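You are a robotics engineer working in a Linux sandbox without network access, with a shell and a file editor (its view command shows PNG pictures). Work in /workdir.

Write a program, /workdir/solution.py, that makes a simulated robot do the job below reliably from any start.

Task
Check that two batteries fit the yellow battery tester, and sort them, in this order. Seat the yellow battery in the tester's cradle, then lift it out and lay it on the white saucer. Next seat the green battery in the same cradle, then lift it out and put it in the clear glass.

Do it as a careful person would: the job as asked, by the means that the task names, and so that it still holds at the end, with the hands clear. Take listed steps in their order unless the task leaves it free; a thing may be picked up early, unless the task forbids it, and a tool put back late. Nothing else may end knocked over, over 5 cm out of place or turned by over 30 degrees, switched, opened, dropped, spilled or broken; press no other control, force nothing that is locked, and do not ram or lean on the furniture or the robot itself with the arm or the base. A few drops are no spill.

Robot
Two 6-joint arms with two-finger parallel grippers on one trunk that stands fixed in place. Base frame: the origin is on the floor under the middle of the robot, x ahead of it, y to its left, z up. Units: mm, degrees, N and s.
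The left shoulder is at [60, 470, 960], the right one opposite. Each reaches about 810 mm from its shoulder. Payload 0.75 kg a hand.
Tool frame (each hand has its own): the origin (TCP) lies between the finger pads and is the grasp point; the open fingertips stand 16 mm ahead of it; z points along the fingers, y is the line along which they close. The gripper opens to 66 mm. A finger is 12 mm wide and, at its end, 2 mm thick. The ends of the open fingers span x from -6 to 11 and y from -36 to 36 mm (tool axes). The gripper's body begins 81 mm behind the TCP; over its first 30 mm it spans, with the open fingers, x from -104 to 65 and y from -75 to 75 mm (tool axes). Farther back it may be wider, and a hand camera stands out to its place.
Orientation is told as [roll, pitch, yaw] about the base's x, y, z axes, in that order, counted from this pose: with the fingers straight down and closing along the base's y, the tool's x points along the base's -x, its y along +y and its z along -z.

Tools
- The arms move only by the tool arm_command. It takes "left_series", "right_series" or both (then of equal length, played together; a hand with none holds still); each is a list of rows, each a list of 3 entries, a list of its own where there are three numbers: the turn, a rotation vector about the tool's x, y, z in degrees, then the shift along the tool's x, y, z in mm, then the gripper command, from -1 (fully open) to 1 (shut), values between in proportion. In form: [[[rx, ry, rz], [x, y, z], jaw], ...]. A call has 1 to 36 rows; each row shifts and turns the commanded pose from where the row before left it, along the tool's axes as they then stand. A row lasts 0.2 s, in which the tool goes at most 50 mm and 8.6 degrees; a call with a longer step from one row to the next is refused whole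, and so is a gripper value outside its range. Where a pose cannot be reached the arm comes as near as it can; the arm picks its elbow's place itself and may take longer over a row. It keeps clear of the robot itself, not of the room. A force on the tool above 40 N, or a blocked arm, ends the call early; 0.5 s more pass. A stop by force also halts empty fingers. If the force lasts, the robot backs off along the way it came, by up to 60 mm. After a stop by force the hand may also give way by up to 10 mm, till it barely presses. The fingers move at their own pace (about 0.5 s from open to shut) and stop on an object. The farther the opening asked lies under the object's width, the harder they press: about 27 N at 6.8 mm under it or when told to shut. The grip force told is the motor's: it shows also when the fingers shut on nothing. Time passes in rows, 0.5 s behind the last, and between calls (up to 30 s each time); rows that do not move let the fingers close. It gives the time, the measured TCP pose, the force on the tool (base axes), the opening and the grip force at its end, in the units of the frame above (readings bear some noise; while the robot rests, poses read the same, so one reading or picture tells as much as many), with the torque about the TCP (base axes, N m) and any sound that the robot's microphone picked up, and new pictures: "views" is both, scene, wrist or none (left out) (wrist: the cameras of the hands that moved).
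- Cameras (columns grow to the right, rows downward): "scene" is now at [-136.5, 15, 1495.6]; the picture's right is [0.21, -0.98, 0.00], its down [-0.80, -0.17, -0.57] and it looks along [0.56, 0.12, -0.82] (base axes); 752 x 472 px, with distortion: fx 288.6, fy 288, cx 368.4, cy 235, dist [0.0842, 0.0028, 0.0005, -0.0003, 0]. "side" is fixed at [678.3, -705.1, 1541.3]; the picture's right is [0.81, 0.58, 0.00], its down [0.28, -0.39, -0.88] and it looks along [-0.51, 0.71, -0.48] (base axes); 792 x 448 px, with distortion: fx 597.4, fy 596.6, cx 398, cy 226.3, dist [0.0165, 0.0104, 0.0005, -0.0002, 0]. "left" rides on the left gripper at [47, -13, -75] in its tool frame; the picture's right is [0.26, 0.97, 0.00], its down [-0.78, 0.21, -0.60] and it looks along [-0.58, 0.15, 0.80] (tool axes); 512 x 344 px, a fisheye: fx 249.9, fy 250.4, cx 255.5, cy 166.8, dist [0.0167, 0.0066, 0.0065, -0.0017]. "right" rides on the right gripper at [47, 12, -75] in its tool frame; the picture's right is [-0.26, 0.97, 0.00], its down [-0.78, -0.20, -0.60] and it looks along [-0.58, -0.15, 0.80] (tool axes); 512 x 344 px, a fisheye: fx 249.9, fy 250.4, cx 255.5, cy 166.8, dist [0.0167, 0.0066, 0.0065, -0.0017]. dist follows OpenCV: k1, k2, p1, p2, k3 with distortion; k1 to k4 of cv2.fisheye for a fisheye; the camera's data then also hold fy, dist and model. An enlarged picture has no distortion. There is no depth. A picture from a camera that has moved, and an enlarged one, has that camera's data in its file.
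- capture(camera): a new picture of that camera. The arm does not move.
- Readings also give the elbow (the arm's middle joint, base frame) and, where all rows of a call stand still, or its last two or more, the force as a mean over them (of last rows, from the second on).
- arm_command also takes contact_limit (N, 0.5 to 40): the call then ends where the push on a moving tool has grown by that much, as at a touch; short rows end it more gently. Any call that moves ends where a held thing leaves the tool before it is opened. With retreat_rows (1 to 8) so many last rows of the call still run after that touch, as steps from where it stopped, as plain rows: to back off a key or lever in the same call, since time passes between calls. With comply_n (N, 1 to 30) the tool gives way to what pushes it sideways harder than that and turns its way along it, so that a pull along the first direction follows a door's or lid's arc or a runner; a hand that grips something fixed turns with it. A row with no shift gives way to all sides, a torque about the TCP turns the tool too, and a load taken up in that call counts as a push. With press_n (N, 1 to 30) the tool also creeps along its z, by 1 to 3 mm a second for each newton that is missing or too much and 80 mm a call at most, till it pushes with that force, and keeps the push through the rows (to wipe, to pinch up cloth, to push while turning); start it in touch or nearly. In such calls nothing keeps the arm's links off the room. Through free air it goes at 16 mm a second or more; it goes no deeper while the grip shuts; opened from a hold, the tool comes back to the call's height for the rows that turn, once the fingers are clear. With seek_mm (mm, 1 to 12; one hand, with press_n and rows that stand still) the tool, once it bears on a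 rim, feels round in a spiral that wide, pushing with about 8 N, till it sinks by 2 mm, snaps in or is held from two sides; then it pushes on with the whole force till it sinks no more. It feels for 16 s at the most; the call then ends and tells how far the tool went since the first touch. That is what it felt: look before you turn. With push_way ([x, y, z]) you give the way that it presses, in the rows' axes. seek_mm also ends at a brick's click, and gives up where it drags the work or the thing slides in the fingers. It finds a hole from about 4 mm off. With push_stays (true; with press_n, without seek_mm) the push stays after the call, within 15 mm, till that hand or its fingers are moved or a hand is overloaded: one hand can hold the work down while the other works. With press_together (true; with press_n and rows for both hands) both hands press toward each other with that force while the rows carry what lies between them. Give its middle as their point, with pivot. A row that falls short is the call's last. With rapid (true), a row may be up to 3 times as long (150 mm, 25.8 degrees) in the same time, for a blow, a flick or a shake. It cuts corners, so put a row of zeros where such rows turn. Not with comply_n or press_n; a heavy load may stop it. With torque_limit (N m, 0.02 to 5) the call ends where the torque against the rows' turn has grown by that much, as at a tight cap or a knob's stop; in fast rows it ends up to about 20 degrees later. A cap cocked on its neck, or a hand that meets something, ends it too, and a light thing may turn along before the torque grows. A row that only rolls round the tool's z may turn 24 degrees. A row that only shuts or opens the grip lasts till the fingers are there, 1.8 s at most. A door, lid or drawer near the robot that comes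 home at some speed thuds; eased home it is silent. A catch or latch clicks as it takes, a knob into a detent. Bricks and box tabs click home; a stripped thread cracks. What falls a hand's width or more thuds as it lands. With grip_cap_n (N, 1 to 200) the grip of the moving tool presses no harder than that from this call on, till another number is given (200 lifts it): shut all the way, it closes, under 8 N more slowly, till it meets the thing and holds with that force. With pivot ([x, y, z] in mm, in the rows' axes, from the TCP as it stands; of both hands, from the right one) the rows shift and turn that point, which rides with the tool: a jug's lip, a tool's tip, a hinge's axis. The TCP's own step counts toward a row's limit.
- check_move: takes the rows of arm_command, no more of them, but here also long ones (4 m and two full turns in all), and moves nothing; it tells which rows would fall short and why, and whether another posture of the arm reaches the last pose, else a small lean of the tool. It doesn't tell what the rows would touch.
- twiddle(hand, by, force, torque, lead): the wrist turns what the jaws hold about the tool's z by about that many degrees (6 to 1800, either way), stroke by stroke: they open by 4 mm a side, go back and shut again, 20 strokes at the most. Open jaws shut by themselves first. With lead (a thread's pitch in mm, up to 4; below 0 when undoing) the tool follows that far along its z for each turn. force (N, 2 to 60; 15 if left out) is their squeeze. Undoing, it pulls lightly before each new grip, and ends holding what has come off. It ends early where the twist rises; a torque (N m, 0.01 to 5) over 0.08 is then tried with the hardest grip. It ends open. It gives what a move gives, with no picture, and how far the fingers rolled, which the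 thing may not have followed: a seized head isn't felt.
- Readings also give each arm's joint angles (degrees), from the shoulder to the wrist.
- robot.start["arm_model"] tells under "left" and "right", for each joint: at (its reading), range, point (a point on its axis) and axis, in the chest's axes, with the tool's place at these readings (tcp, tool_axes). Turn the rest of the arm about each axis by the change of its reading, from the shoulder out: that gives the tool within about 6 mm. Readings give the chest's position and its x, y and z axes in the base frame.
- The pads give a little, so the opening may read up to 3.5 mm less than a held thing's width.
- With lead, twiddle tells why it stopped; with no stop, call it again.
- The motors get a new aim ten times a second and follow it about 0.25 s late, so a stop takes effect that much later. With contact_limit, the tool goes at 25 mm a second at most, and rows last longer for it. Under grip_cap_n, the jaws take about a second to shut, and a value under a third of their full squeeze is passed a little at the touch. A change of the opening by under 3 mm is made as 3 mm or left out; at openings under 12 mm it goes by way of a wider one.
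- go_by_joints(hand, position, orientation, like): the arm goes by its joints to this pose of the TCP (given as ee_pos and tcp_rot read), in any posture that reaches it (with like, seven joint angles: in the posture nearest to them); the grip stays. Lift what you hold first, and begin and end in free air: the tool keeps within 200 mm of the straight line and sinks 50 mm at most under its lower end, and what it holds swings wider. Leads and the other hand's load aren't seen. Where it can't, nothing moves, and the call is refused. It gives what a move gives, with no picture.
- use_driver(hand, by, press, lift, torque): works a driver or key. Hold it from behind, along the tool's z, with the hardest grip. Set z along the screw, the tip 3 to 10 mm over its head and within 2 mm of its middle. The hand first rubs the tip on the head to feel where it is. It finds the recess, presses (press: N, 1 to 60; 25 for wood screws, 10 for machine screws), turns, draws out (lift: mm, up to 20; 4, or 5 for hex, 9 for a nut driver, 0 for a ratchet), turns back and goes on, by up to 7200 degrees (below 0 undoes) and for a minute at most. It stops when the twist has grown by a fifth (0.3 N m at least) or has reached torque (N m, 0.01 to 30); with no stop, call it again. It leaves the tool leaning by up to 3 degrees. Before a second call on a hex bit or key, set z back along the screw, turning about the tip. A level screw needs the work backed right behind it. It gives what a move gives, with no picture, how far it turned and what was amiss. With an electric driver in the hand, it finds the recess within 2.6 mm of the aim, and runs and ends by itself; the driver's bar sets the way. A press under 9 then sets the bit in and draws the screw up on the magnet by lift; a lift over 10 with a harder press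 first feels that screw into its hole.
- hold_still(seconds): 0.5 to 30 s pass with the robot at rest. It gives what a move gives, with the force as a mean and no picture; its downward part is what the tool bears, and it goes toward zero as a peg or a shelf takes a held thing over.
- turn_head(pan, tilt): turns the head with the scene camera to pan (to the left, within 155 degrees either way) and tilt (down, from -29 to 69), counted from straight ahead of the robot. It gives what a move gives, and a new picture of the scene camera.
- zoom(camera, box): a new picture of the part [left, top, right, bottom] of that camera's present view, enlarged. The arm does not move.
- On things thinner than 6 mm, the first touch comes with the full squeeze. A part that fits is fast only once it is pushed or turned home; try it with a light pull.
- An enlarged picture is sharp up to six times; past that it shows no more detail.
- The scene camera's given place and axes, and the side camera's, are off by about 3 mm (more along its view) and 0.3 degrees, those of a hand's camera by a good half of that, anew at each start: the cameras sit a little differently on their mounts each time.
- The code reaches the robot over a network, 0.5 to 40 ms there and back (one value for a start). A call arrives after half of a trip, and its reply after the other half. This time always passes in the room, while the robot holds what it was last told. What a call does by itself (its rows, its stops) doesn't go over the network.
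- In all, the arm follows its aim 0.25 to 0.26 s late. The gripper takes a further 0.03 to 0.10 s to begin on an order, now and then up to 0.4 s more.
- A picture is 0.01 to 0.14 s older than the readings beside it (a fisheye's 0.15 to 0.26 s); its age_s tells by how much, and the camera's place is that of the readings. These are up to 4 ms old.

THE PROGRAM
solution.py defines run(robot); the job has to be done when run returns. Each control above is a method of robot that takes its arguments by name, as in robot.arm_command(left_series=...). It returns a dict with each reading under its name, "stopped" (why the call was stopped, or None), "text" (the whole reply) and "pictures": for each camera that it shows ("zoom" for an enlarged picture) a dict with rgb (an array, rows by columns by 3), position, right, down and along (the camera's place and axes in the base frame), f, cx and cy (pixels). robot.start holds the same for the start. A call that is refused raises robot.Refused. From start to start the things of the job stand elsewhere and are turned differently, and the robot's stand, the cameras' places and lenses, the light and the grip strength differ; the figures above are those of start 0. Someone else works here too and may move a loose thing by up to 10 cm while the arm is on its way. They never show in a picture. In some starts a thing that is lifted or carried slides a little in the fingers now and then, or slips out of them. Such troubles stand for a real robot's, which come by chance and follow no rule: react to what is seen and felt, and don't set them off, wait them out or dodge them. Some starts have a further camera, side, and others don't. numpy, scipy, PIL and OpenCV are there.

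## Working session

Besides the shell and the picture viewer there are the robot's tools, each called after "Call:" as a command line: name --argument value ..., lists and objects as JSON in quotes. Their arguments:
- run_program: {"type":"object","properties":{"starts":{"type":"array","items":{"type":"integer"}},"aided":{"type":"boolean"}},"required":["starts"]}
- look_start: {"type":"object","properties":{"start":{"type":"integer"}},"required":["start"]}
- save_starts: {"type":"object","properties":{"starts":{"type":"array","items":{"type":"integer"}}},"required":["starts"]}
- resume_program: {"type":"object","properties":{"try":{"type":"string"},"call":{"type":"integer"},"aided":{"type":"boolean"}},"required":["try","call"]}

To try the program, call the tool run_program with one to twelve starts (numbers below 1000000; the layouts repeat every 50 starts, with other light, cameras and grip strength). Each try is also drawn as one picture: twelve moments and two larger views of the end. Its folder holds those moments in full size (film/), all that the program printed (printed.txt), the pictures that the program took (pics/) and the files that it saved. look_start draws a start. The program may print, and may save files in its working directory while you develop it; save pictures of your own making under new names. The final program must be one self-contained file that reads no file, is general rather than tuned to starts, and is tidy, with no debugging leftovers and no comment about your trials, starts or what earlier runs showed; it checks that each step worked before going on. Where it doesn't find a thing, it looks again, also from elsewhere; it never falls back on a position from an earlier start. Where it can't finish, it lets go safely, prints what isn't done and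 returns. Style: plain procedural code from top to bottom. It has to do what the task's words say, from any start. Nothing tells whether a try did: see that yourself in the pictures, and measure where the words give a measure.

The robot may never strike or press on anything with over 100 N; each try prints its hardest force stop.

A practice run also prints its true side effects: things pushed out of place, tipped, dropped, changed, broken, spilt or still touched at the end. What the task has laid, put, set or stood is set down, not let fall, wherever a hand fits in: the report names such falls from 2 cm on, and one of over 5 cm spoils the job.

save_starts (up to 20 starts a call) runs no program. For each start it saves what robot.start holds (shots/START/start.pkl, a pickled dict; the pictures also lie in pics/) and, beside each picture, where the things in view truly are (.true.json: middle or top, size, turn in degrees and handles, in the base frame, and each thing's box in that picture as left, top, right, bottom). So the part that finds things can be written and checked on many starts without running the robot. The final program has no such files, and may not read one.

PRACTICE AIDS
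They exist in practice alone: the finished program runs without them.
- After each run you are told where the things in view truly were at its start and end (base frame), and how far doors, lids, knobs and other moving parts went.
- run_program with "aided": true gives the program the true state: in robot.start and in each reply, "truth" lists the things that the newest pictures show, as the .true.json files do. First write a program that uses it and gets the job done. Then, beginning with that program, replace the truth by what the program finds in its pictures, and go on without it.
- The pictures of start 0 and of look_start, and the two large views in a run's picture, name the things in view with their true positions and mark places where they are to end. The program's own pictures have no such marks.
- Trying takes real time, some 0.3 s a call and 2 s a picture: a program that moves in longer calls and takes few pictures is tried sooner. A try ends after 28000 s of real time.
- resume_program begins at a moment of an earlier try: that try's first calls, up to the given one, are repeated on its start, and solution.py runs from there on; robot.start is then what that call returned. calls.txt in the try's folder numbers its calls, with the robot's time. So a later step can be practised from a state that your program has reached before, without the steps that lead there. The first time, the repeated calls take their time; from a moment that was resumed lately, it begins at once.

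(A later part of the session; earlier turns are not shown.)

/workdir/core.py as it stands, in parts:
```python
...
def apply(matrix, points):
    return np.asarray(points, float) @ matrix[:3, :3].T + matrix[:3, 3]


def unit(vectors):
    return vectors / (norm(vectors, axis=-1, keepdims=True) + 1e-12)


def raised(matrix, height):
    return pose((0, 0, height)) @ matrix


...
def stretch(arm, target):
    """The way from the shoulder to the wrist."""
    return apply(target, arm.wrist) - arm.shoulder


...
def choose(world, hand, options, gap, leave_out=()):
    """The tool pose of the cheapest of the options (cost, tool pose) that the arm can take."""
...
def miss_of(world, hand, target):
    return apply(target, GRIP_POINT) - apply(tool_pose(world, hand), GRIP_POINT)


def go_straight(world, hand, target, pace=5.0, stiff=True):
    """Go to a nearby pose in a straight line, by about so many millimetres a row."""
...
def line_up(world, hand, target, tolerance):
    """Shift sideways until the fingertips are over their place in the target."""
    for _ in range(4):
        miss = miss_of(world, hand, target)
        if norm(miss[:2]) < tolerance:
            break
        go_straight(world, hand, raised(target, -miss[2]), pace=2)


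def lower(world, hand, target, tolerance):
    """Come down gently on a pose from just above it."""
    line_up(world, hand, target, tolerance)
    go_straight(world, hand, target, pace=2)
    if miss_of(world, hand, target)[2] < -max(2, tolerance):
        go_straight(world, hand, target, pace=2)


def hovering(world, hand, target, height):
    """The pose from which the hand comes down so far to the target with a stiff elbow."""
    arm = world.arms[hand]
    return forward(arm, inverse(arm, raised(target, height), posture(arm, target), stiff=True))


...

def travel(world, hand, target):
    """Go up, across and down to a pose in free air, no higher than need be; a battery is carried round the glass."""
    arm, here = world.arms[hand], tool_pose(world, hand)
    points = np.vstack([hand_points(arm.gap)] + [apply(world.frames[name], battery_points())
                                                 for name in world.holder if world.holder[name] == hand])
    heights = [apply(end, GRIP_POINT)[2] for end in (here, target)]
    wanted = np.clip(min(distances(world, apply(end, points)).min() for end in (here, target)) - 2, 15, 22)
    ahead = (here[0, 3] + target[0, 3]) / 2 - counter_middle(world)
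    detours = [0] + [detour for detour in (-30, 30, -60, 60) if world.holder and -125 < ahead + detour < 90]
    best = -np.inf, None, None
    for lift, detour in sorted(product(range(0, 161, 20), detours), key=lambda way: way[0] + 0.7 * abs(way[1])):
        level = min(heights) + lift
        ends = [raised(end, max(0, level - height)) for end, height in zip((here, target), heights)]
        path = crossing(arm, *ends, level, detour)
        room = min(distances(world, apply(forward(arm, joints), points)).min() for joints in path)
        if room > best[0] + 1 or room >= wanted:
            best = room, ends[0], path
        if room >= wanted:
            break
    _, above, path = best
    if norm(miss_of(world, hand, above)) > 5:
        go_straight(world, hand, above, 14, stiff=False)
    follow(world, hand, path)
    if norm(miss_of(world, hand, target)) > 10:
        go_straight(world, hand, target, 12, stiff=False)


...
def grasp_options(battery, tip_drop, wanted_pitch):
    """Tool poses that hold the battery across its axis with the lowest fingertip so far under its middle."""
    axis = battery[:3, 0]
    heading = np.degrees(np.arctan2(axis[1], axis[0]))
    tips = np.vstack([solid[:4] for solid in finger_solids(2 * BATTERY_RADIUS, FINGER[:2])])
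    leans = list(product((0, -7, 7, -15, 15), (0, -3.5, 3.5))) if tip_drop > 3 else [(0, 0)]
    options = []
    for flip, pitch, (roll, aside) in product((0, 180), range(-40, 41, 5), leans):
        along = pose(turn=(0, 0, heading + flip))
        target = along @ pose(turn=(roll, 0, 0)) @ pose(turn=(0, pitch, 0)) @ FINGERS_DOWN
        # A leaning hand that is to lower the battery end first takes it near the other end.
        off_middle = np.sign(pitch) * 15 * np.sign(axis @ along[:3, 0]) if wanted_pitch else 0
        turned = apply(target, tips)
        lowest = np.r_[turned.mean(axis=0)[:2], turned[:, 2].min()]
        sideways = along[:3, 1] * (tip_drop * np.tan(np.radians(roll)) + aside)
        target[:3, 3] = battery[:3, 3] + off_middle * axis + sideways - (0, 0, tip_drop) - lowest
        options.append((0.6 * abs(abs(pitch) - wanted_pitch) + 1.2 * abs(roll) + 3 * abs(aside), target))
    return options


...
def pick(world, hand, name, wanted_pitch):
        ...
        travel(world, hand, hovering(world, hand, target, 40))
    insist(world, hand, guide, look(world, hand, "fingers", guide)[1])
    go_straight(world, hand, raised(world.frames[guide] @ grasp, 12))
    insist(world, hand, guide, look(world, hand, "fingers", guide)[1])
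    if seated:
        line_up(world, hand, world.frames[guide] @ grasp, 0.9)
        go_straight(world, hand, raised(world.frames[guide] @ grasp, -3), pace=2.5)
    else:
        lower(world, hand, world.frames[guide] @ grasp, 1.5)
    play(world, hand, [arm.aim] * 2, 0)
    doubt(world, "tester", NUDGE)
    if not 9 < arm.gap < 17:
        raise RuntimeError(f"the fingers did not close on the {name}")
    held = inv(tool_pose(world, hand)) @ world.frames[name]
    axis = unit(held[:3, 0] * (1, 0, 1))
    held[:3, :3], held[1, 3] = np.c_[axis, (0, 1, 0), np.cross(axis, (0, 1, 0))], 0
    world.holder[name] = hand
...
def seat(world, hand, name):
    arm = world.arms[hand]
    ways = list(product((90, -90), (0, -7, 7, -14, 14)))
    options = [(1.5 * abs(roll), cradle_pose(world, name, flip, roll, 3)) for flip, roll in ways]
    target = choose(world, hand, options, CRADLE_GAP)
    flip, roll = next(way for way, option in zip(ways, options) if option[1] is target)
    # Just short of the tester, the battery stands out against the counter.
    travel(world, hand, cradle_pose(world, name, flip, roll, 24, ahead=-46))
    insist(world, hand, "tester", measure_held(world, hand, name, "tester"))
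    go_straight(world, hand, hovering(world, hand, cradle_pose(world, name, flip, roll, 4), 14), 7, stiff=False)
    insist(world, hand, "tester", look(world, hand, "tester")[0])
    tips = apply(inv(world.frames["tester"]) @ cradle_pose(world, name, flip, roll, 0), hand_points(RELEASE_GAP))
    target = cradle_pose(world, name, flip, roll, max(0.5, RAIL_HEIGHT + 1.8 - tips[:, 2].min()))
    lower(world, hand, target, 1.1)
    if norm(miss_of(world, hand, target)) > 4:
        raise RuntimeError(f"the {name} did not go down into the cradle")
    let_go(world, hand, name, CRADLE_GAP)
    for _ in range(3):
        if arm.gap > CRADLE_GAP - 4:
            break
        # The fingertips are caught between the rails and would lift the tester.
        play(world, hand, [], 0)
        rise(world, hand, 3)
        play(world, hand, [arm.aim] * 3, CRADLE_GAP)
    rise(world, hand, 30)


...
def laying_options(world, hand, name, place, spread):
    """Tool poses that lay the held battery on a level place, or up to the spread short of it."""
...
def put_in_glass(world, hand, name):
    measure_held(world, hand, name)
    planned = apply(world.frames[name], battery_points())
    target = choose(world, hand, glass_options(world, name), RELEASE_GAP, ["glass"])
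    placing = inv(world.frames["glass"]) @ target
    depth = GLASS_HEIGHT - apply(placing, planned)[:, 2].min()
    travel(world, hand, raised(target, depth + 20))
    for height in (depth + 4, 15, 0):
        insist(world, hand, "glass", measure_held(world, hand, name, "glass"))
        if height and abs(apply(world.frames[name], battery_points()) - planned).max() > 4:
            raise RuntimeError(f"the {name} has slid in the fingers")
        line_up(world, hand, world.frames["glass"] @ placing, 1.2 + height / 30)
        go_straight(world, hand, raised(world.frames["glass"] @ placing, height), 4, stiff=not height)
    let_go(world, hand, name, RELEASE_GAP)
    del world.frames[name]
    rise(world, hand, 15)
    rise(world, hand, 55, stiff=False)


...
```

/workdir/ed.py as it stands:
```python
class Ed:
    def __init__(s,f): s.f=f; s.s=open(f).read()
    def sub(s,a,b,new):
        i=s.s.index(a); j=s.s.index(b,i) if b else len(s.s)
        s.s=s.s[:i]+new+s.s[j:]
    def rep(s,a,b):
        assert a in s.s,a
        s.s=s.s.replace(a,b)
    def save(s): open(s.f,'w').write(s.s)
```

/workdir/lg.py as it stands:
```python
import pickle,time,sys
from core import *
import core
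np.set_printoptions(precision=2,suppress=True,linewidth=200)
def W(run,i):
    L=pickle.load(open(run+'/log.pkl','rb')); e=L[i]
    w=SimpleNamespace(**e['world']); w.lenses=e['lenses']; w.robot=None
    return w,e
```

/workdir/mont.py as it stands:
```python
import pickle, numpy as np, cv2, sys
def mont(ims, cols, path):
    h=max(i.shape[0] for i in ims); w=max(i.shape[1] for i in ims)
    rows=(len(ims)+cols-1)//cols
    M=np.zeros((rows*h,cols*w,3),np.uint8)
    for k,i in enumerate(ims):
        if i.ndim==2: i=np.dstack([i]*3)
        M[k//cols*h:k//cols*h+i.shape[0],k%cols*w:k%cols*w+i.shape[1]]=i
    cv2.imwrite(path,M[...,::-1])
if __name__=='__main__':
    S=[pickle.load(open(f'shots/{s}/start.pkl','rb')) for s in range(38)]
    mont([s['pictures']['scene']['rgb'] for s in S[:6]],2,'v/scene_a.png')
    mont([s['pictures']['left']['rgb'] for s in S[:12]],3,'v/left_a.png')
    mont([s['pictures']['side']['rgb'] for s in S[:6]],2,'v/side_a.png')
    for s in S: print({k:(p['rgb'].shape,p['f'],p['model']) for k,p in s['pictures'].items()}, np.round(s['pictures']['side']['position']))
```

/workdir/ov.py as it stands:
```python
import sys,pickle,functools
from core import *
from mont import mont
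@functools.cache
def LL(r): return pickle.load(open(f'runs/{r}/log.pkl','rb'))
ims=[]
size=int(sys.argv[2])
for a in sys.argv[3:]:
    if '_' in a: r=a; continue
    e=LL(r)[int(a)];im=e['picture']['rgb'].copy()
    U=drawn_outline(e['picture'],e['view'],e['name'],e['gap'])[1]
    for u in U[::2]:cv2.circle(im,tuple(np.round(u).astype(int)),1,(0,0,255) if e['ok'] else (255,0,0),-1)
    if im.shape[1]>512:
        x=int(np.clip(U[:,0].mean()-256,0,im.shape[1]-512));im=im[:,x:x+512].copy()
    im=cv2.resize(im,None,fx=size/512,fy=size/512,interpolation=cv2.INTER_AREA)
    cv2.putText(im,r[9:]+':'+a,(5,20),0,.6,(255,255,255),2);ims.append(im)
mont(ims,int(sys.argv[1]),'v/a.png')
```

```bash
cd /workdir && python ov.py 4 330 015_start27 37 38 40 42 && cat > mv.py <<'E'
import re,glob,sys,numpy as np
for r in sys.argv[1:]:
  for f in sorted(glob.glob(f'runs/{r}_*/log.txt')):
    P={}
    for l in open(f):
        if l.startswith('>> let_go') or 'slipped' in l:
            for n in ('yellow battery','green battery'):
                if n in l: P.pop(n,None)
        m=re.match(r'\s+M(\d+) (\w+) (.*?) ok share ([\d.]+) .* at \[(.*?)\]',l)
        if m:
            p=np.array(m[5].split(),float)
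            if p[2]<800: continue
            if m[3] in P and np.linalg.norm(p-P[m[3]])>10: print(f,m[1],m[2],m[3],m[4],P[m[3]],p)
            P[m[3]]=p
E
python mv.py 010 011 014 015; python - <<'E'
from lg import *
w,e=W('runs/015_start27',32)
for d in range(745,860,15):
    a=w.arms['left']; u=unit((w.frames['saucer'][:3,3]-a.shoulder)*(1,1,0))
    w.frames['saucer'][:2,3]=(a.shoulder+u*d)[:2]
    well=apply(w.frames['saucer'],(0,0,5))
    try:
        t=choose(w,'left',laying_options(w,'left','yellow battery',well,22),18.5); b=t@w.frames['yellow battery']
        print(d,t[:3,2],b[:3,3]-well,b[:3,0],norm(stretch(a,t)))
    except RuntimeError as x: print(d,x)
E
```

```text
runs/014_start2/log.txt 54 scene yellow battery 0.70 [352.6 141.6 904.9] [ 316.5 -135.   891.9]
745 [ 0.31 -0.63 -0.71] [-9.75 19.72 13.56] [ 0.88  0.48 -0.05] 579.3689234528911
760 [ 0.34 -0.69 -0.64] [-9.75 19.72 21.67] [ 0.45  0.71 -0.53] 583.0826717680925
775 [ 0.36 -0.73 -0.57] [-9.75 19.72 24.26] [ 0.33  0.67 -0.66] 585.2076529760863
790 the place is out of reach
805 the place is out of reach
820 the place is out of reach
835 the place is out of reach
850 the place is out of reach
```

View /workdir/v/a.png

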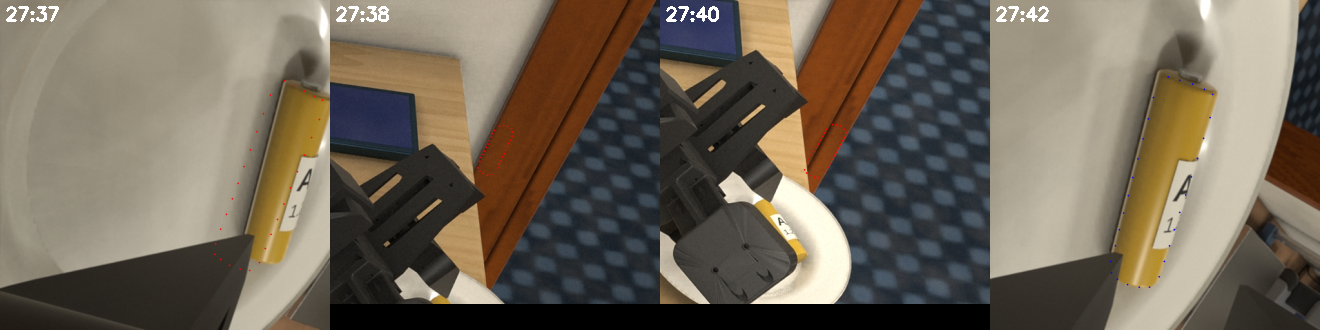

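```bash
cd /workdir && python - <<'E'
from ed import Ed
e=Ed('core.py')
e.sub('def lower','def hovering','''def lower(world, hand, target, tolerance, slack=4):
    """Come down gently on a pose from just above it, with a second push if the hand stays too high."""
    line_up(world, hand, target, tolerance)
    go_straight(world, hand, target, pace=2)
    if miss_of(world, hand, target)[2] < -slack:
        go_straight(world, hand, raised(target, 1), pace=2)


''')
e.rep('lower(world, hand, world.frames[guide] @ grasp, 1.5)','lower(world, hand, world.frames[guide] @ grasp, 1.5, slack=2.2)')
e.rep('''    if norm(miss_of(world, hand, target)) > 4:
''','''    miss = miss_of(world, hand, target)
    if norm(miss[:2]) > 3.5 or miss[2] < -4:
''')
e.rep('(0.6 * abs(abs(pitch) - wanted_pitch) + 1.2','(0.8 * abs(abs(pitch) - wanted_pitch) + 1.2')
e.rep('''def travel(world, hand, target):''','''def travel(world, hand, target, up_first=False):''')
e.rep('''        level = min(heights) + lift''','''        level = (heights[1] if up_first else min(heights)) + lift''')
e.rep('''raised(target, depth + 20))''','''raised(target, depth + 20), up_first=True)''')
e.save()
E
cat core.py dev.py > solution.py
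```

```text
(no output)
```

Call:
run_program --starts '[111,212,313,414,515,616,717,818,919,1020,1122,1230]'

```text
start 111: the program ran to its end; ended at 192 s after 220 calls; force stops 0; side effects: cell on the floor; picture: runs/016_start111/film.png
truly, at the start (base frame, mm): rechargeable battery middle [350.0, 60.0, 887.0], turned -83.0 degrees; battery tester cradle top [402.0, 100.0, 898.0], turned 0.0 degrees; saucer middle [464.0, -95.0, 889.0], turned -149.0 degrees; rechargeable battery middle [298.0, 161.0, 887.0], turned 143.0 degrees; water glass middle [406.0, 229.0, 926.0], turned -1.0 degrees; battery test button middle [442.0, 100.0, 900.0], slid to -0.0 (shut 0.0, open 2.0); battery tester middle [440.0, 100.0, 893.0], turned -90.0 degrees; returned key card middle [328.0, 410.0, 880.0], turned -98.0 degrees; encoder enter key middle [454.0, 393.0, 917.0], slid to -0.0 (shut 0.0, open 2.0); encoder nine key middle [477.0, 393.0, 917.0], slid to -0.0 (shut 0.0, open 2.0); encoder zero key middle [454.0, 418.0, 917.0], slid to -0.0 (shut 0.0, open 2.0); encoder eight key middle [477.0, 418.0, 917.0], slid to -0.0 (shut 0.0, open 2.0); encoder six key middle [500.0, 393.0, 917.0], slid to -0.0 (shut 0.0, open 2.0); encoder clear key middle [454.0, 443.0, 917.0], slid to -0.0 (shut 0.0, open 2.0); encoder five key middle [500.0, 418.0, 917.0], slid to -0.0 (shut 0.0, open 2.0); encoder seven key middle [477.0, 443.0, 917.0], slid to -0.0 (shut 0.0, open 2.0)
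truly, at the end (base frame, mm): rechargeable battery middle [459.0, -85.0, 892.0], turned -142.0 degrees; battery tester cradle top [399.0, 101.0, 898.0], turned -2.0 degrees; saucer middle [463.0, -94.0, 889.0], turned -149.0 degrees; rechargeable battery middle [5.0, 348.0, 7.0], turned 151.0 degrees; water glass middle [406.0, 229.0, 926.0], turned -1.0 degrees; returned key card middle [328.0, 410.0, 880.0], turned -98.0 degrees; encoder enter key middle [454.0, 393.0, 917.0], slid to -0.0 (shut 0.0, open 2.0); encoder zero key middle [454.0, 418.0, 917.0], slid to -0.0 (shut 0.0, open 2.0); encoder clear key middle [454.0, 443.0, 917.0], slid to -0.0 (shut 0.0, open 2.0); encoder nine key middle [477.0, 393.0, 917.0], slid to -0.0 (shut 0.0, open 2.0); encoder eight key middle [477.0, 418.0, 917.0], slid to -0.0 (shut 0.0, open 2.0); encoder seven key middle [477.0, 443.0, 917.0], slid to -0.0 (shut 0.0, open 2.0); encoder six key middle [500.0, 393.0, 917.0], slid to -0.0 (shut 0.0, open 2.0); encoder five key middle [500.0, 418.0, 917.0], slid to -0.0 (shut 0.0, open 2.0); encoder four key middle [500.0, 443.0, 917.0], slid to -0.0 (shut 0.0, open 2.0); blank key card middle [338.0, 520.0, 880.0], turned -85.0 degrees
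truly, parts that move: battery test button slides from 0 (shut) to 2 (open) mm: -0 at the start, -0 to -0 on the way, -0 at the end; encoder enter key slides from 0 (shut) to 2 (open) mm: -0 at the start, -0 to -0 on the way, -0 at the end; encoder nine key slides from 0 (shut) to 2 (open) mm: -0 at the start, -0 to -0 on the way, -0 at the end; encoder zero key slides from 0 (shut) to 2 (open) mm: -0 at the start, -0 to -0 on the way, -0 at the end; encoder eight key slides from 0 (shut) to 2 (open) mm: -0 at the start, -0 to -0 on the way, -0 at the end; encoder six key slides from 0 (shut) to 2 (open) mm: -0 at the start, -0 to -0 on the way, -0 at the end; encoder clear key slides from 0 (shut) to 2 (open) mm: -0 at the start, -0 to -0 on the way, -0 at the end; encoder five key slides from 0 (shut) to 2 (open) mm: -0 at the start, -0 to -0 on the way, -0 at the end
Trying again: the green battery slipped out of the fingers
Trying again: the place is out of reach
Trying again: the place is out of reach
Trying again: the place is out of reach
Trying again: the place is out of reach
Trying again: the place is out of reach
Trying again: the place is out of reach
Trying again: the place is out of reach
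Trying again: the place is out of reach
Trying again: the place is out of reach
Trying again: the place is out of reach
Trying again: the place is out of reach
Trying again: the place is out of reach
Not done: taking the green battery to the glass.

start 212: the program ran to its end; ended at 149 s after 116 calls; force stops 0; side effects: none; picture: runs/016_start212/film.png
truly, at the start (base frame, mm): rechargeable battery middle [238.0, 91.0, 887.0], turned -33.0 degrees; battery tester cradle top [352.0, 200.0, 898.0], turned 0.0 degrees; saucer middle [332.0, -31.0, 889.0], turned 67.0 degrees; rechargeable battery middle [291.0, 203.0, 887.0], turned -167.0 degrees; water glass middle [397.0, 367.0, 926.0], turned -57.0 degrees; encoder enter key middle [404.0, 493.0, 917.0], slid to -0.0 (shut 0.0, open 2.0); encoder zero key middle [404.0, 518.0, 917.0], slid to -0.0 (shut 0.0, open 2.0); encoder nine key middle [427.0, 493.0, 917.0], slid to -0.0 (shut 0.0, open 2.0); encoder eight key middle [427.0, 518.0, 917.0], slid to -0.0 (shut 0.0, open 2.0); encoder clear key middle [404.0, 543.0, 917.0], slid to -0.0 (shut 0.0, open 2.0); encoder six key middle [450.0, 493.0, 917.0], slid to -0.0 (shut 0.0, open 2.0); encoder five key middle [450.0, 518.0, 917.0], slid to -0.0 (shut 0.0, open 2.0); encoder seven key middle [427.0, 543.0, 917.0], slid to -0.0 (shut 0.0, open 2.0); encoder three key middle [473.0, 493.0, 917.0], slid to -0.0 (shut 0.0, open 2.0); encoder four key middle [450.0, 543.0, 917.0], slid to -0.0 (shut 0.0, open 2.0); encoder two key middle [473.0, 518.0, 917.0], slid to -0.0 (shut 0.0, open 2.0)
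truly, at the end (base frame, mm): rechargeable battery middle [332.0, -30.0, 892.0], turned -151.0 degrees; battery tester cradle top [353.0, 200.0, 898.0], turned -1.0 degrees; saucer middle [332.0, -31.0, 889.0], turned 67.0 degrees; rechargeable battery middle [397.0, 367.0, 899.0], turned -45.0 degrees; water glass middle [398.0, 368.0, 926.0], turned -58.0 degrees; encoder enter key middle [404.0, 493.0, 917.0], slid to -0.0 (shut 0.0, open 2.0); encoder nine key middle [427.0, 493.0, 917.0], slid to -0.0 (shut 0.0, open 2.0); encoder zero key middle [404.0, 518.0, 917.0], slid to -0.0 (shut 0.0, open 2.0); battery test button middle [393.0, 200.0, 900.0], slid to -0.0 (shut 0.0, open 2.0); encoder six key middle [450.0, 493.0, 917.0], slid to -0.0 (shut 0.0, open 2.0); encoder eight key middle [427.0, 518.0, 917.0], slid to -0.0 (shut 0.0, open 2.0); battery tester middle [391.0, 200.0, 893.0], turned -91.0 degrees; returned key card middle [278.0, 510.0, 880.0], turned -98.0 degrees; encoder clear key middle [404.0, 543.0, 917.0], slid to -0.0 (shut 0.0, open 2.0); encoder three key middle [473.0, 493.0, 917.0], slid to -0.0 (shut 0.0, open 2.0); encoder five key middle [450.0, 518.0, 917.0], slid to -0.0 (shut 0.0, open 2.0)
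truly, parts that move: encoder enter key slides from 0 (shut) to 2 (open) mm: -0 at the start, -0 to -0 on the way, -0 at the end; encoder zero key slides from 0 (shut) to 2 (open) mm: -0 at the start, -0 to -0 on the way, -0 at the end; encoder nine key slides from 0 (shut) to 2 (open) mm: -0 at the start, -0 to -0 on the way, -0 at the end; encoder eight key slides from 0 (shut) to 2 (open) mm: -0 at the start, -0 to -0 on the way, -0 at the end; encoder clear key slides from 0 (shut) to 2 (open) mm: -0 at the start, -0 to -0 on the way, -0 at the end; encoder six key slides from 0 (shut) to 2 (open) mm: -0 at the start, -0 to -0 on the way, -0 at the end; encoder five key slides from 0 (shut) to 2 (open) mm: -0 at the start, -0 to -0 on the way, -0 at the end; encoder seven key slides from 0 (shut) to 2 (open) mm: -0 at the start, -0 to -0 on the way, -0 at the end
Done

start 313: the program ran to its end; ended at 174 s after 150 calls; force stops 0; side effects: none; picture: runs/016_start313/film.png
truly, at the start (base frame, mm): rechargeable battery middle [247.0, 66.0, 887.0], turned -36.0 degrees; battery tester cradle top [352.0, 150.0, 898.0], turned 0.0 degrees; saucer middle [365.0, -52.0, 889.0], turned -82.0 degrees; rechargeable battery middle [309.0, 331.0, 887.0], turned -81.0 degrees; water glass middle [383.0, 303.0, 926.0], turned 144.0 degrees; encoder enter key middle [404.0, 443.0, 917.0], slid to -0.0 (shut 0.0, open 2.0); encoder nine key middle [427.0, 443.0, 917.0], slid to -0.0 (shut 0.0, open 2.0); encoder zero key middle [404.0, 468.0, 917.0], slid to -0.0 (shut 0.0, open 2.0); returned key card middle [278.0, 460.0, 880.0], turned -98.0 degrees; battery test button middle [392.0, 150.0, 900.0], slid to -0.0 (shut 0.0, open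 2.0); encoder six key middle [450.0, 443.0, 917.0], slid to -0.0 (shut 0.0, open 2.0); encoder eight key middle [427.0, 468.0, 917.0], slid to -0.0 (shut 0.0, open 2.0); encoder clear key middle [404.0, 493.0, 917.0], slid to -0.0 (shut 0.0, open 2.0); battery tester middle [390.0, 150.0, 893.0], turned -90.0 degrees; encoder five key middle [450.0, 468.0, 917.0], slid to -0.0 (shut 0.0, open 2.0); encoder three key middle [473.0, 443.0, 917.0], slid to -0.0 (shut 0.0, open 2.0)
truly, at the end (base frame, mm): rechargeable battery middle [365.0, -54.0, 892.0], turned -150.0 degrees; battery tester cradle top [354.0, 150.0, 898.0], turned 0.0 degrees; saucer middle [365.0, -52.0, 889.0], turned -82.0 degrees; rechargeable battery middle [382.0, 303.0, 899.0], turned 112.0 degrees; water glass middle [384.0, 303.0, 926.0], turned 143.0 degrees; encoder enter key middle [404.0, 443.0, 917.0], slid to -0.0 (shut 0.0, open 2.0); encoder nine key middle [427.0, 443.0, 917.0], slid to -0.0 (shut 0.0, open 2.0); encoder zero key middle [404.0, 468.0, 917.0], slid to -0.0 (shut 0.0, open 2.0); encoder eight key middle [427.0, 468.0, 917.0], slid to -0.0 (shut 0.0, open 2.0); encoder six key middle [450.0, 443.0, 917.0], slid to -0.0 (shut 0.0, open 2.0); encoder clear key middle [404.0, 493.0, 917.0], slid to -0.0 (shut 0.0, open 2.0); returned key card middle [278.0, 460.0, 880.0], turned -98.0 degrees; encoder five key middle [450.0, 468.0, 917.0], slid to -0.0 (shut 0.0, open 2.0); encoder seven key middle [427.0, 493.0, 917.0], slid to -0.0 (shut 0.0, open 2.0); encoder three key middle [473.0, 443.0, 917.0], slid to -0.0 (shut 0.0, open 2.0); encoder four key middle [450.0, 493.0, 917.0], slid to -0.0 (shut 0.0, open 2.0)
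truly, parts that move: encoder enter key slides from 0 (shut) to 2 (open) mm: -0 at the start, -0 to -0 on the way, -0 at the end; encoder nine key slides from 0 (shut) to 2 (open) mm: -0 at the start, -0 to -0 on the way, -0 at the end; encoder zero key slides from 0 (shut) to 2 (open) mm: -0 at the start, -0 to -0 on the way, -0 at the end; battery test button slides from 0 (shut) to 2 (open) mm: -0 at the start, -0 to -0 on the way, -0 at the end; encoder six key slides from 0 (shut) to 2 (open) mm: -0 at the start, -0 to -0 on the way, -0 at the end; encoder eight key slides from 0 (shut) to 2 (open) mm: -0 at the start, -0 to -0 on the way, -0 at the end; encoder clear key slides from 0 (shut) to 2 (open) mm: -0 at the start, -0 to -0 on the way, -0 at the end; encoder five key slides from 0 (shut) to 2 (open) mm: -0 at the start, -0 to -0 on the way, -0 at the end
Trying again: out of reach
Trying again: out of reach
Trying again: out of reach
Trying again: out of reach
Trying again: out of reach
Trying again: out of reach
Trying again: out of reach
Done

start 414: the program ran to its end; ended at 156 s after 121 calls; force stops 0; side effects: none; picture: runs/016_start414/film.png
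truly, at the start (base frame, mm): rechargeable battery middle [397.0, 114.0, 887.0], turned -13.0 degrees; battery tester cradle top [352.0, 200.0, 898.0], turned 0.0 degrees; saucer middle [271.0, -62.0, 889.0], turned -102.0 degrees; rechargeable battery middle [384.0, 316.0, 887.0], turned 26.0 degrees; water glass middle [386.0, 408.0, 926.0], turned -104.0 degrees; encoder enter key middle [404.0, 493.0, 917.0], slid to -0.0 (shut 0.0, open 2.0); returned key card middle [278.0, 510.0, 880.0], turned -98.0 degrees; encoder zero key middle [404.0, 518.0, 917.0], slid to -0.0 (shut 0.0, open 2.0); encoder nine key middle [427.0, 493.0, 917.0], slid to -0.0 (shut 0.0, open 2.0); encoder clear key middle [404.0, 543.0, 917.0], slid to -0.0 (shut 0.0, open 2.0); encoder eight key middle [427.0, 518.0, 917.0], slid to -0.0 (shut 0.0, open 2.0); encoder six key middle [450.0, 493.0, 917.0], slid to -0.0 (shut 0.0, open 2.0); encoder seven key middle [427.0, 543.0, 917.0], slid to -0.0 (shut 0.0, open 2.0); encoder five key middle [450.0, 518.0, 917.0], slid to -0.0 (shut 0.0, open 2.0); encoder three key middle [473.0, 493.0, 917.0], slid to -0.0 (shut 0.0, open 2.0); encoder four key middle [450.0, 543.0, 917.0], slid to -0.0 (shut 0.0, open 2.0)
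truly, at the end (base frame, mm): rechargeable battery middle [270.0, -61.0, 892.0], turned 20.0 degrees; battery tester cradle top [354.0, 200.0, 898.0], turned 1.0 degrees; saucer middle [271.0, -62.0, 889.0], turned -102.0 degrees; rechargeable battery middle [389.0, 409.0, 899.0], turned 131.0 degrees; water glass middle [387.0, 407.0, 926.0], turned -102.0 degrees; encoder enter key middle [404.0, 493.0, 917.0], slid to -0.0 (shut 0.0, open 2.0); encoder nine key middle [427.0, 493.0, 917.0], slid to -0.0 (shut 0.0, open 2.0); encoder zero key middle [404.0, 518.0, 917.0], slid to -0.0 (shut 0.0, open 2.0); encoder six key middle [450.0, 493.0, 917.0], slid to -0.0 (shut 0.0, open 2.0); encoder eight key middle [427.0, 518.0, 917.0], slid to -0.0 (shut 0.0, open 2.0); battery test button middle [394.0, 200.0, 900.0], slid to -0.0 (shut 0.0, open 2.0); returned key card middle [278.0, 510.0, 880.0], turned -98.0 degrees; encoder clear key middle [404.0, 543.0, 917.0], slid to -0.0 (shut 0.0, open 2.0); encoder three key middle [473.0, 493.0, 917.0], slid to -0.0 (shut 0.0, open 2.0); battery tester middle [392.0, 200.0, 893.0], turned -89.0 degrees; encoder five key middle [450.0, 518.0, 917.0], slid to -0.0 (shut 0.0, open 2.0)
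truly, parts that move: encoder enter key slides from 0 (shut) to 2 (open) mm: -0 at the start, -0 to -0 on the way, -0 at the end; encoder zero key slides from 0 (shut) to 2 (open) mm: -0 at the start, -0 to -0 on the way, -0 at the end; encoder nine key slides from 0 (shut) to 2 (open) mm: -0 at the start, -0 to -0 on the way, -0 at the end; encoder clear key slides from 0 (shut) to 2 (open) mm: -0 at the start, -0 to -0 on the way, -0 at the end; encoder eight key slides from 0 (shut) to 2 (open) mm: -0 at the start, -0 to -0 on the way, -0 at the end; encoder six key slides from 0 (shut) to 2 (open) mm: -0 at the start, -0 to -0 on the way, -0 at the end; encoder seven key slides from 0 (shut) to 2 (open) mm: -0 at the start, -0 to -0 on the way, -0 at the end; encoder five key slides from 0 (shut) to 2 (open) mm: -0 at the start, -0 to -0 on the way, -0 at the end
Done

start 515: the program ran to its end; ended at 159 s after 126 calls; force stops 0; side effects: none; picture: runs/016_start515/film.png
truly, at the start (base frame, mm): rechargeable battery middle [296.0, 119.0, 887.0], turned 66.0 degrees; battery tester cradle top [352.0, 150.0, 898.0], turned 0.0 degrees; saucer middle [309.0, -115.0, 889.0], turned 80.0 degrees; rechargeable battery middle [313.0, 266.0, 887.0], turned 53.0 degrees; water glass middle [427.0, 293.0, 926.0], turned -63.0 degrees; encoder enter key middle [404.0, 443.0, 917.0], slid to -0.0 (shut 0.0, open 2.0); encoder zero key middle [404.0, 468.0, 917.0], slid to -0.0 (shut 0.0, open 2.0); encoder nine key middle [427.0, 443.0, 917.0], slid to -0.0 (shut 0.0, open 2.0); encoder eight key middle [427.0, 468.0, 917.0], slid to -0.0 (shut 0.0, open 2.0); encoder clear key middle [404.0, 493.0, 917.0], slid to -0.0 (shut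 0.0, open 2.0); encoder six key middle [450.0, 443.0, 917.0], slid to -0.0 (shut 0.0, open 2.0); returned key card middle [278.0, 460.0, 880.0], turned -98.0 degrees; encoder seven key middle [427.0, 493.0, 917.0], slid to -0.0 (shut 0.0, open 2.0); encoder five key middle [450.0, 468.0, 917.0], slid to -0.0 (shut 0.0, open 2.0); encoder three key middle [473.0, 443.0, 917.0], slid to -0.0 (shut 0.0, open 2.0); encoder four key middle [450.0, 493.0, 917.0], slid to -0.0 (shut 0.0, open 2.0)
truly, at the end (base frame, mm): rechargeable battery middle [307.0, -113.0, 892.0], turned 19.0 degrees; battery tester cradle top [353.0, 149.0, 898.0], turned 0.0 degrees; saucer middle [309.0, -115.0, 889.0], turned 80.0 degrees; rechargeable battery middle [429.0, 292.0, 898.0], turned 56.0 degrees; water glass middle [427.0, 293.0, 926.0], turned -63.0 degrees; encoder enter key middle [404.0, 443.0, 917.0], slid to -0.0 (shut 0.0, open 2.0); encoder nine key middle [427.0, 443.0, 917.0], slid to -0.0 (shut 0.0, open 2.0); encoder zero key middle [404.0, 468.0, 917.0], slid to -0.0 (shut 0.0, open 2.0); encoder eight key middle [427.0, 468.0, 917.0], slid to -0.0 (shut 0.0, open 2.0); encoder six key middle [450.0, 443.0, 917.0], slid to -0.0 (shut 0.0, open 2.0); encoder clear key middle [404.0, 493.0, 917.0], slid to -0.0 (shut 0.0, open 2.0); returned key card middle [278.0, 460.0, 880.0], turned -98.0 degrees; encoder five key middle [450.0, 468.0, 917.0], slid to -0.0 (shut 0.0, open 2.0); encoder seven key middle [427.0, 493.0, 917.0], slid to -0.0 (shut 0.0, open 2.0); encoder three key middle [473.0, 443.0, 917.0], slid to -0.0 (shut 0.0, open 2.0); encoder two key middle [473.0, 468.0, 917.0], slid to -0.0 (shut 0.0, open 2.0)
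truly, parts that move: encoder enter key slides from 0 (shut) to 2 (open) mm: -0 at the start, -0 to -0 on the way, -0 at the end; encoder zero key slides from 0 (shut) to 2 (open) mm: -0 at the start, -0 to -0 on the way, -0 at the end; encoder nine key slides from 0 (shut) to 2 (open) mm: -0 at the start, -0 to -0 on the way, -0 at the end; encoder eight key slides from 0 (shut) to 2 (open) mm: -0 at the start, -0 to -0 on the way, -0 at the end; encoder clear key slides from 0 (shut) to 2 (open) mm: -0 at the start, -0 to -0 on the way, -0 at the end; encoder six key slides from 0 (shut) to 2 (open) mm: -0 at the start, -0 to -0 on the way, -0 at the end; encoder seven key slides from 0 (shut) to 2 (open) mm: -0 at the start, -0 to -0 on the way, -0 at the end; encoder five key slides from 0 (shut) to 2 (open) mm: -0 at the start, -0 to -0 on the way, -0 at the end
Done

start 616: the program ran to its end; ended at 160 s after 121 calls; force stops 0; side effects: none; picture: runs/016_start616/film.png
truly, at the start (base frame, mm): rechargeable battery middle [289.0, -59.0, 887.0], turned -45.0 degrees; battery tester cradle top [402.0, 100.0, 898.0], turned 0.0 degrees; saucer middle [445.0, -49.0, 889.0], turned 84.0 degrees; rechargeable battery middle [287.0, 122.0, 887.0], turned 175.0 degrees; water glass middle [362.0, 288.0, 926.0], turned 15.0 degrees; battery test button middle [442.0, 100.0, 900.0], slid to -0.0 (shut 0.0, open 2.0); battery tester middle [440.0, 100.0, 893.0], turned -90.0 degrees; encoder enter key middle [454.0, 393.0, 917.0], slid to -0.0 (shut 0.0, open 2.0); returned key card middle [328.0, 410.0, 880.0], turned -98.0 degrees; encoder nine key middle [477.0, 393.0, 917.0], slid to -0.0 (shut 0.0, open 2.0); encoder zero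 key middle [454.0, 418.0, 917.0], slid to -0.0 (shut 0.0, open 2.0); encoder six key middle [500.0, 393.0, 917.0], slid to -0.0 (shut 0.0, open 2.0); encoder eight key middle [477.0, 418.0, 917.0], slid to -0.0 (shut 0.0, open 2.0); encoder clear key middle [454.0, 443.0, 917.0], slid to -0.0 (shut 0.0, open 2.0); encoder three key middle [523.0, 393.0, 917.0], slid to -0.0 (shut 0.0, open 2.0); encoder five key middle [500.0, 418.0, 917.0], slid to -0.0 (shut 0.0, open 2.0)
truly, at the end (base frame, mm): rechargeable battery middle [442.0, -47.0, 892.0], turned 40.0 degrees; battery tester cradle top [402.0, 100.0, 898.0], turned -1.0 degrees; saucer middle [445.0, -49.0, 889.0], turned 85.0 degrees; rechargeable battery middle [364.0, 287.0, 901.0], turned -125.0 degrees; water glass middle [362.0, 288.0, 926.0], turned 14.0 degrees; returned key card middle [328.0, 410.0, 880.0], turned -98.0 degrees; encoder enter key middle [454.0, 393.0, 917.0], slid to -0.0 (shut 0.0, open 2.0); encoder zero key middle [454.0, 418.0, 917.0], slid to -0.0 (shut 0.0, open 2.0); encoder clear key middle [454.0, 443.0, 917.0], slid to -0.0 (shut 0.0, open 2.0); encoder nine key middle [477.0, 393.0, 917.0], slid to -0.0 (shut 0.0, open 2.0); encoder eight key middle [477.0, 418.0, 917.0], slid to -0.0 (shut 0.0, open 2.0); encoder seven key middle [477.0, 443.0, 917.0], slid to -0.0 (shut 0.0, open 2.0); encoder six key middle [500.0, 393.0, 917.0], slid to -0.0 (shut 0.0, open 2.0); encoder five key middle [500.0, 418.0, 917.0], slid to -0.0 (shut 0.0, open 2.0); encoder four key middle [500.0, 443.0, 917.0], slid to -0.0 (shut 0.0, open 2.0); encoder three key middle [523.0, 393.0, 917.0], slid to -0.0 (shut 0.0, open 2.0)
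truly, parts that move: battery test button slides from 0 (shut) to 2 (open) mm: -0 at the start, -0 to -0 on the way, -0 at the end; encoder enter key slides from 0 (shut) to 2 (open) mm: -0 at the start, -0 to -0 on the way, -0 at the end; encoder nine key slides from 0 (shut) to 2 (open) mm: -0 at the start, -0 to -0 on the way, -0 at the end; encoder zero key slides from 0 (shut) to 2 (open) mm: -0 at the start, -0 to -0 on the way, -0 at the end; encoder six key slides from 0 (shut) to 2 (open) mm: -0 at the start, -0 to -0 on the way, -0 at the end; encoder eight key slides from 0 (shut) to 2 (open) mm: -0 at the start, -0 to -0 on the way, -0 at the end; encoder clear key slides from 0 (shut) to 2 (open) mm: -0 at the start, -0 to -0 on the way, -0 at the end; encoder three key slides from 0 (shut) to 2 (open) mm: -0 at the start, -0 to -0 on the way, -0 at the end
Done

start 717: the program ran to its end; ended at 148 s after 117 calls; force stops 0; side effects: none; picture: runs/016_start717/film.png
truly, at the start (base frame, mm): rechargeable battery middle [333.0, 81.0, 887.0], turned -21.0 degrees; battery tester cradle top [352.0, 200.0, 898.0], turned 0.0 degrees; saucer middle [422.0, -83.0, 889.0], turned 168.0 degrees; rechargeable battery middle [235.0, 370.0, 887.0], turned -7.0 degrees; water glass middle [422.0, 319.0, 926.0], turned 133.0 degrees; battery test button middle [392.0, 200.0, 900.0], slid to -0.0 (shut 0.0, open 2.0); battery tester middle [390.0, 200.0, 893.0], turned -90.0 degrees; encoder enter key middle [404.0, 493.0, 917.0], slid to -0.0 (shut 0.0, open 2.0); encoder nine key middle [427.0, 493.0, 917.0], slid to -0.0 (shut 0.0, open 2.0); encoder zero key middle [404.0, 518.0, 917.0], slid to -0.0 (shut 0.0, open 2.0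); encoder six key middle [450.0, 493.0, 917.0], slid to -0.0 (shut 0.0, open 2.0); returned key card middle [278.0, 510.0, 880.0], turned -98.0 degrees; encoder eight key middle [427.0, 518.0, 917.0], slid to -0.0 (shut 0.0, open 2.0); encoder three key middle [473.0, 493.0, 917.0], slid to -0.0 (shut 0.0, open 2.0); encoder clear key middle [404.0, 543.0, 917.0], slid to -0.0 (shut 0.0, open 2.0); encoder five key middle [450.0, 518.0, 917.0], slid to -0.0 (shut 0.0, open 2.0)
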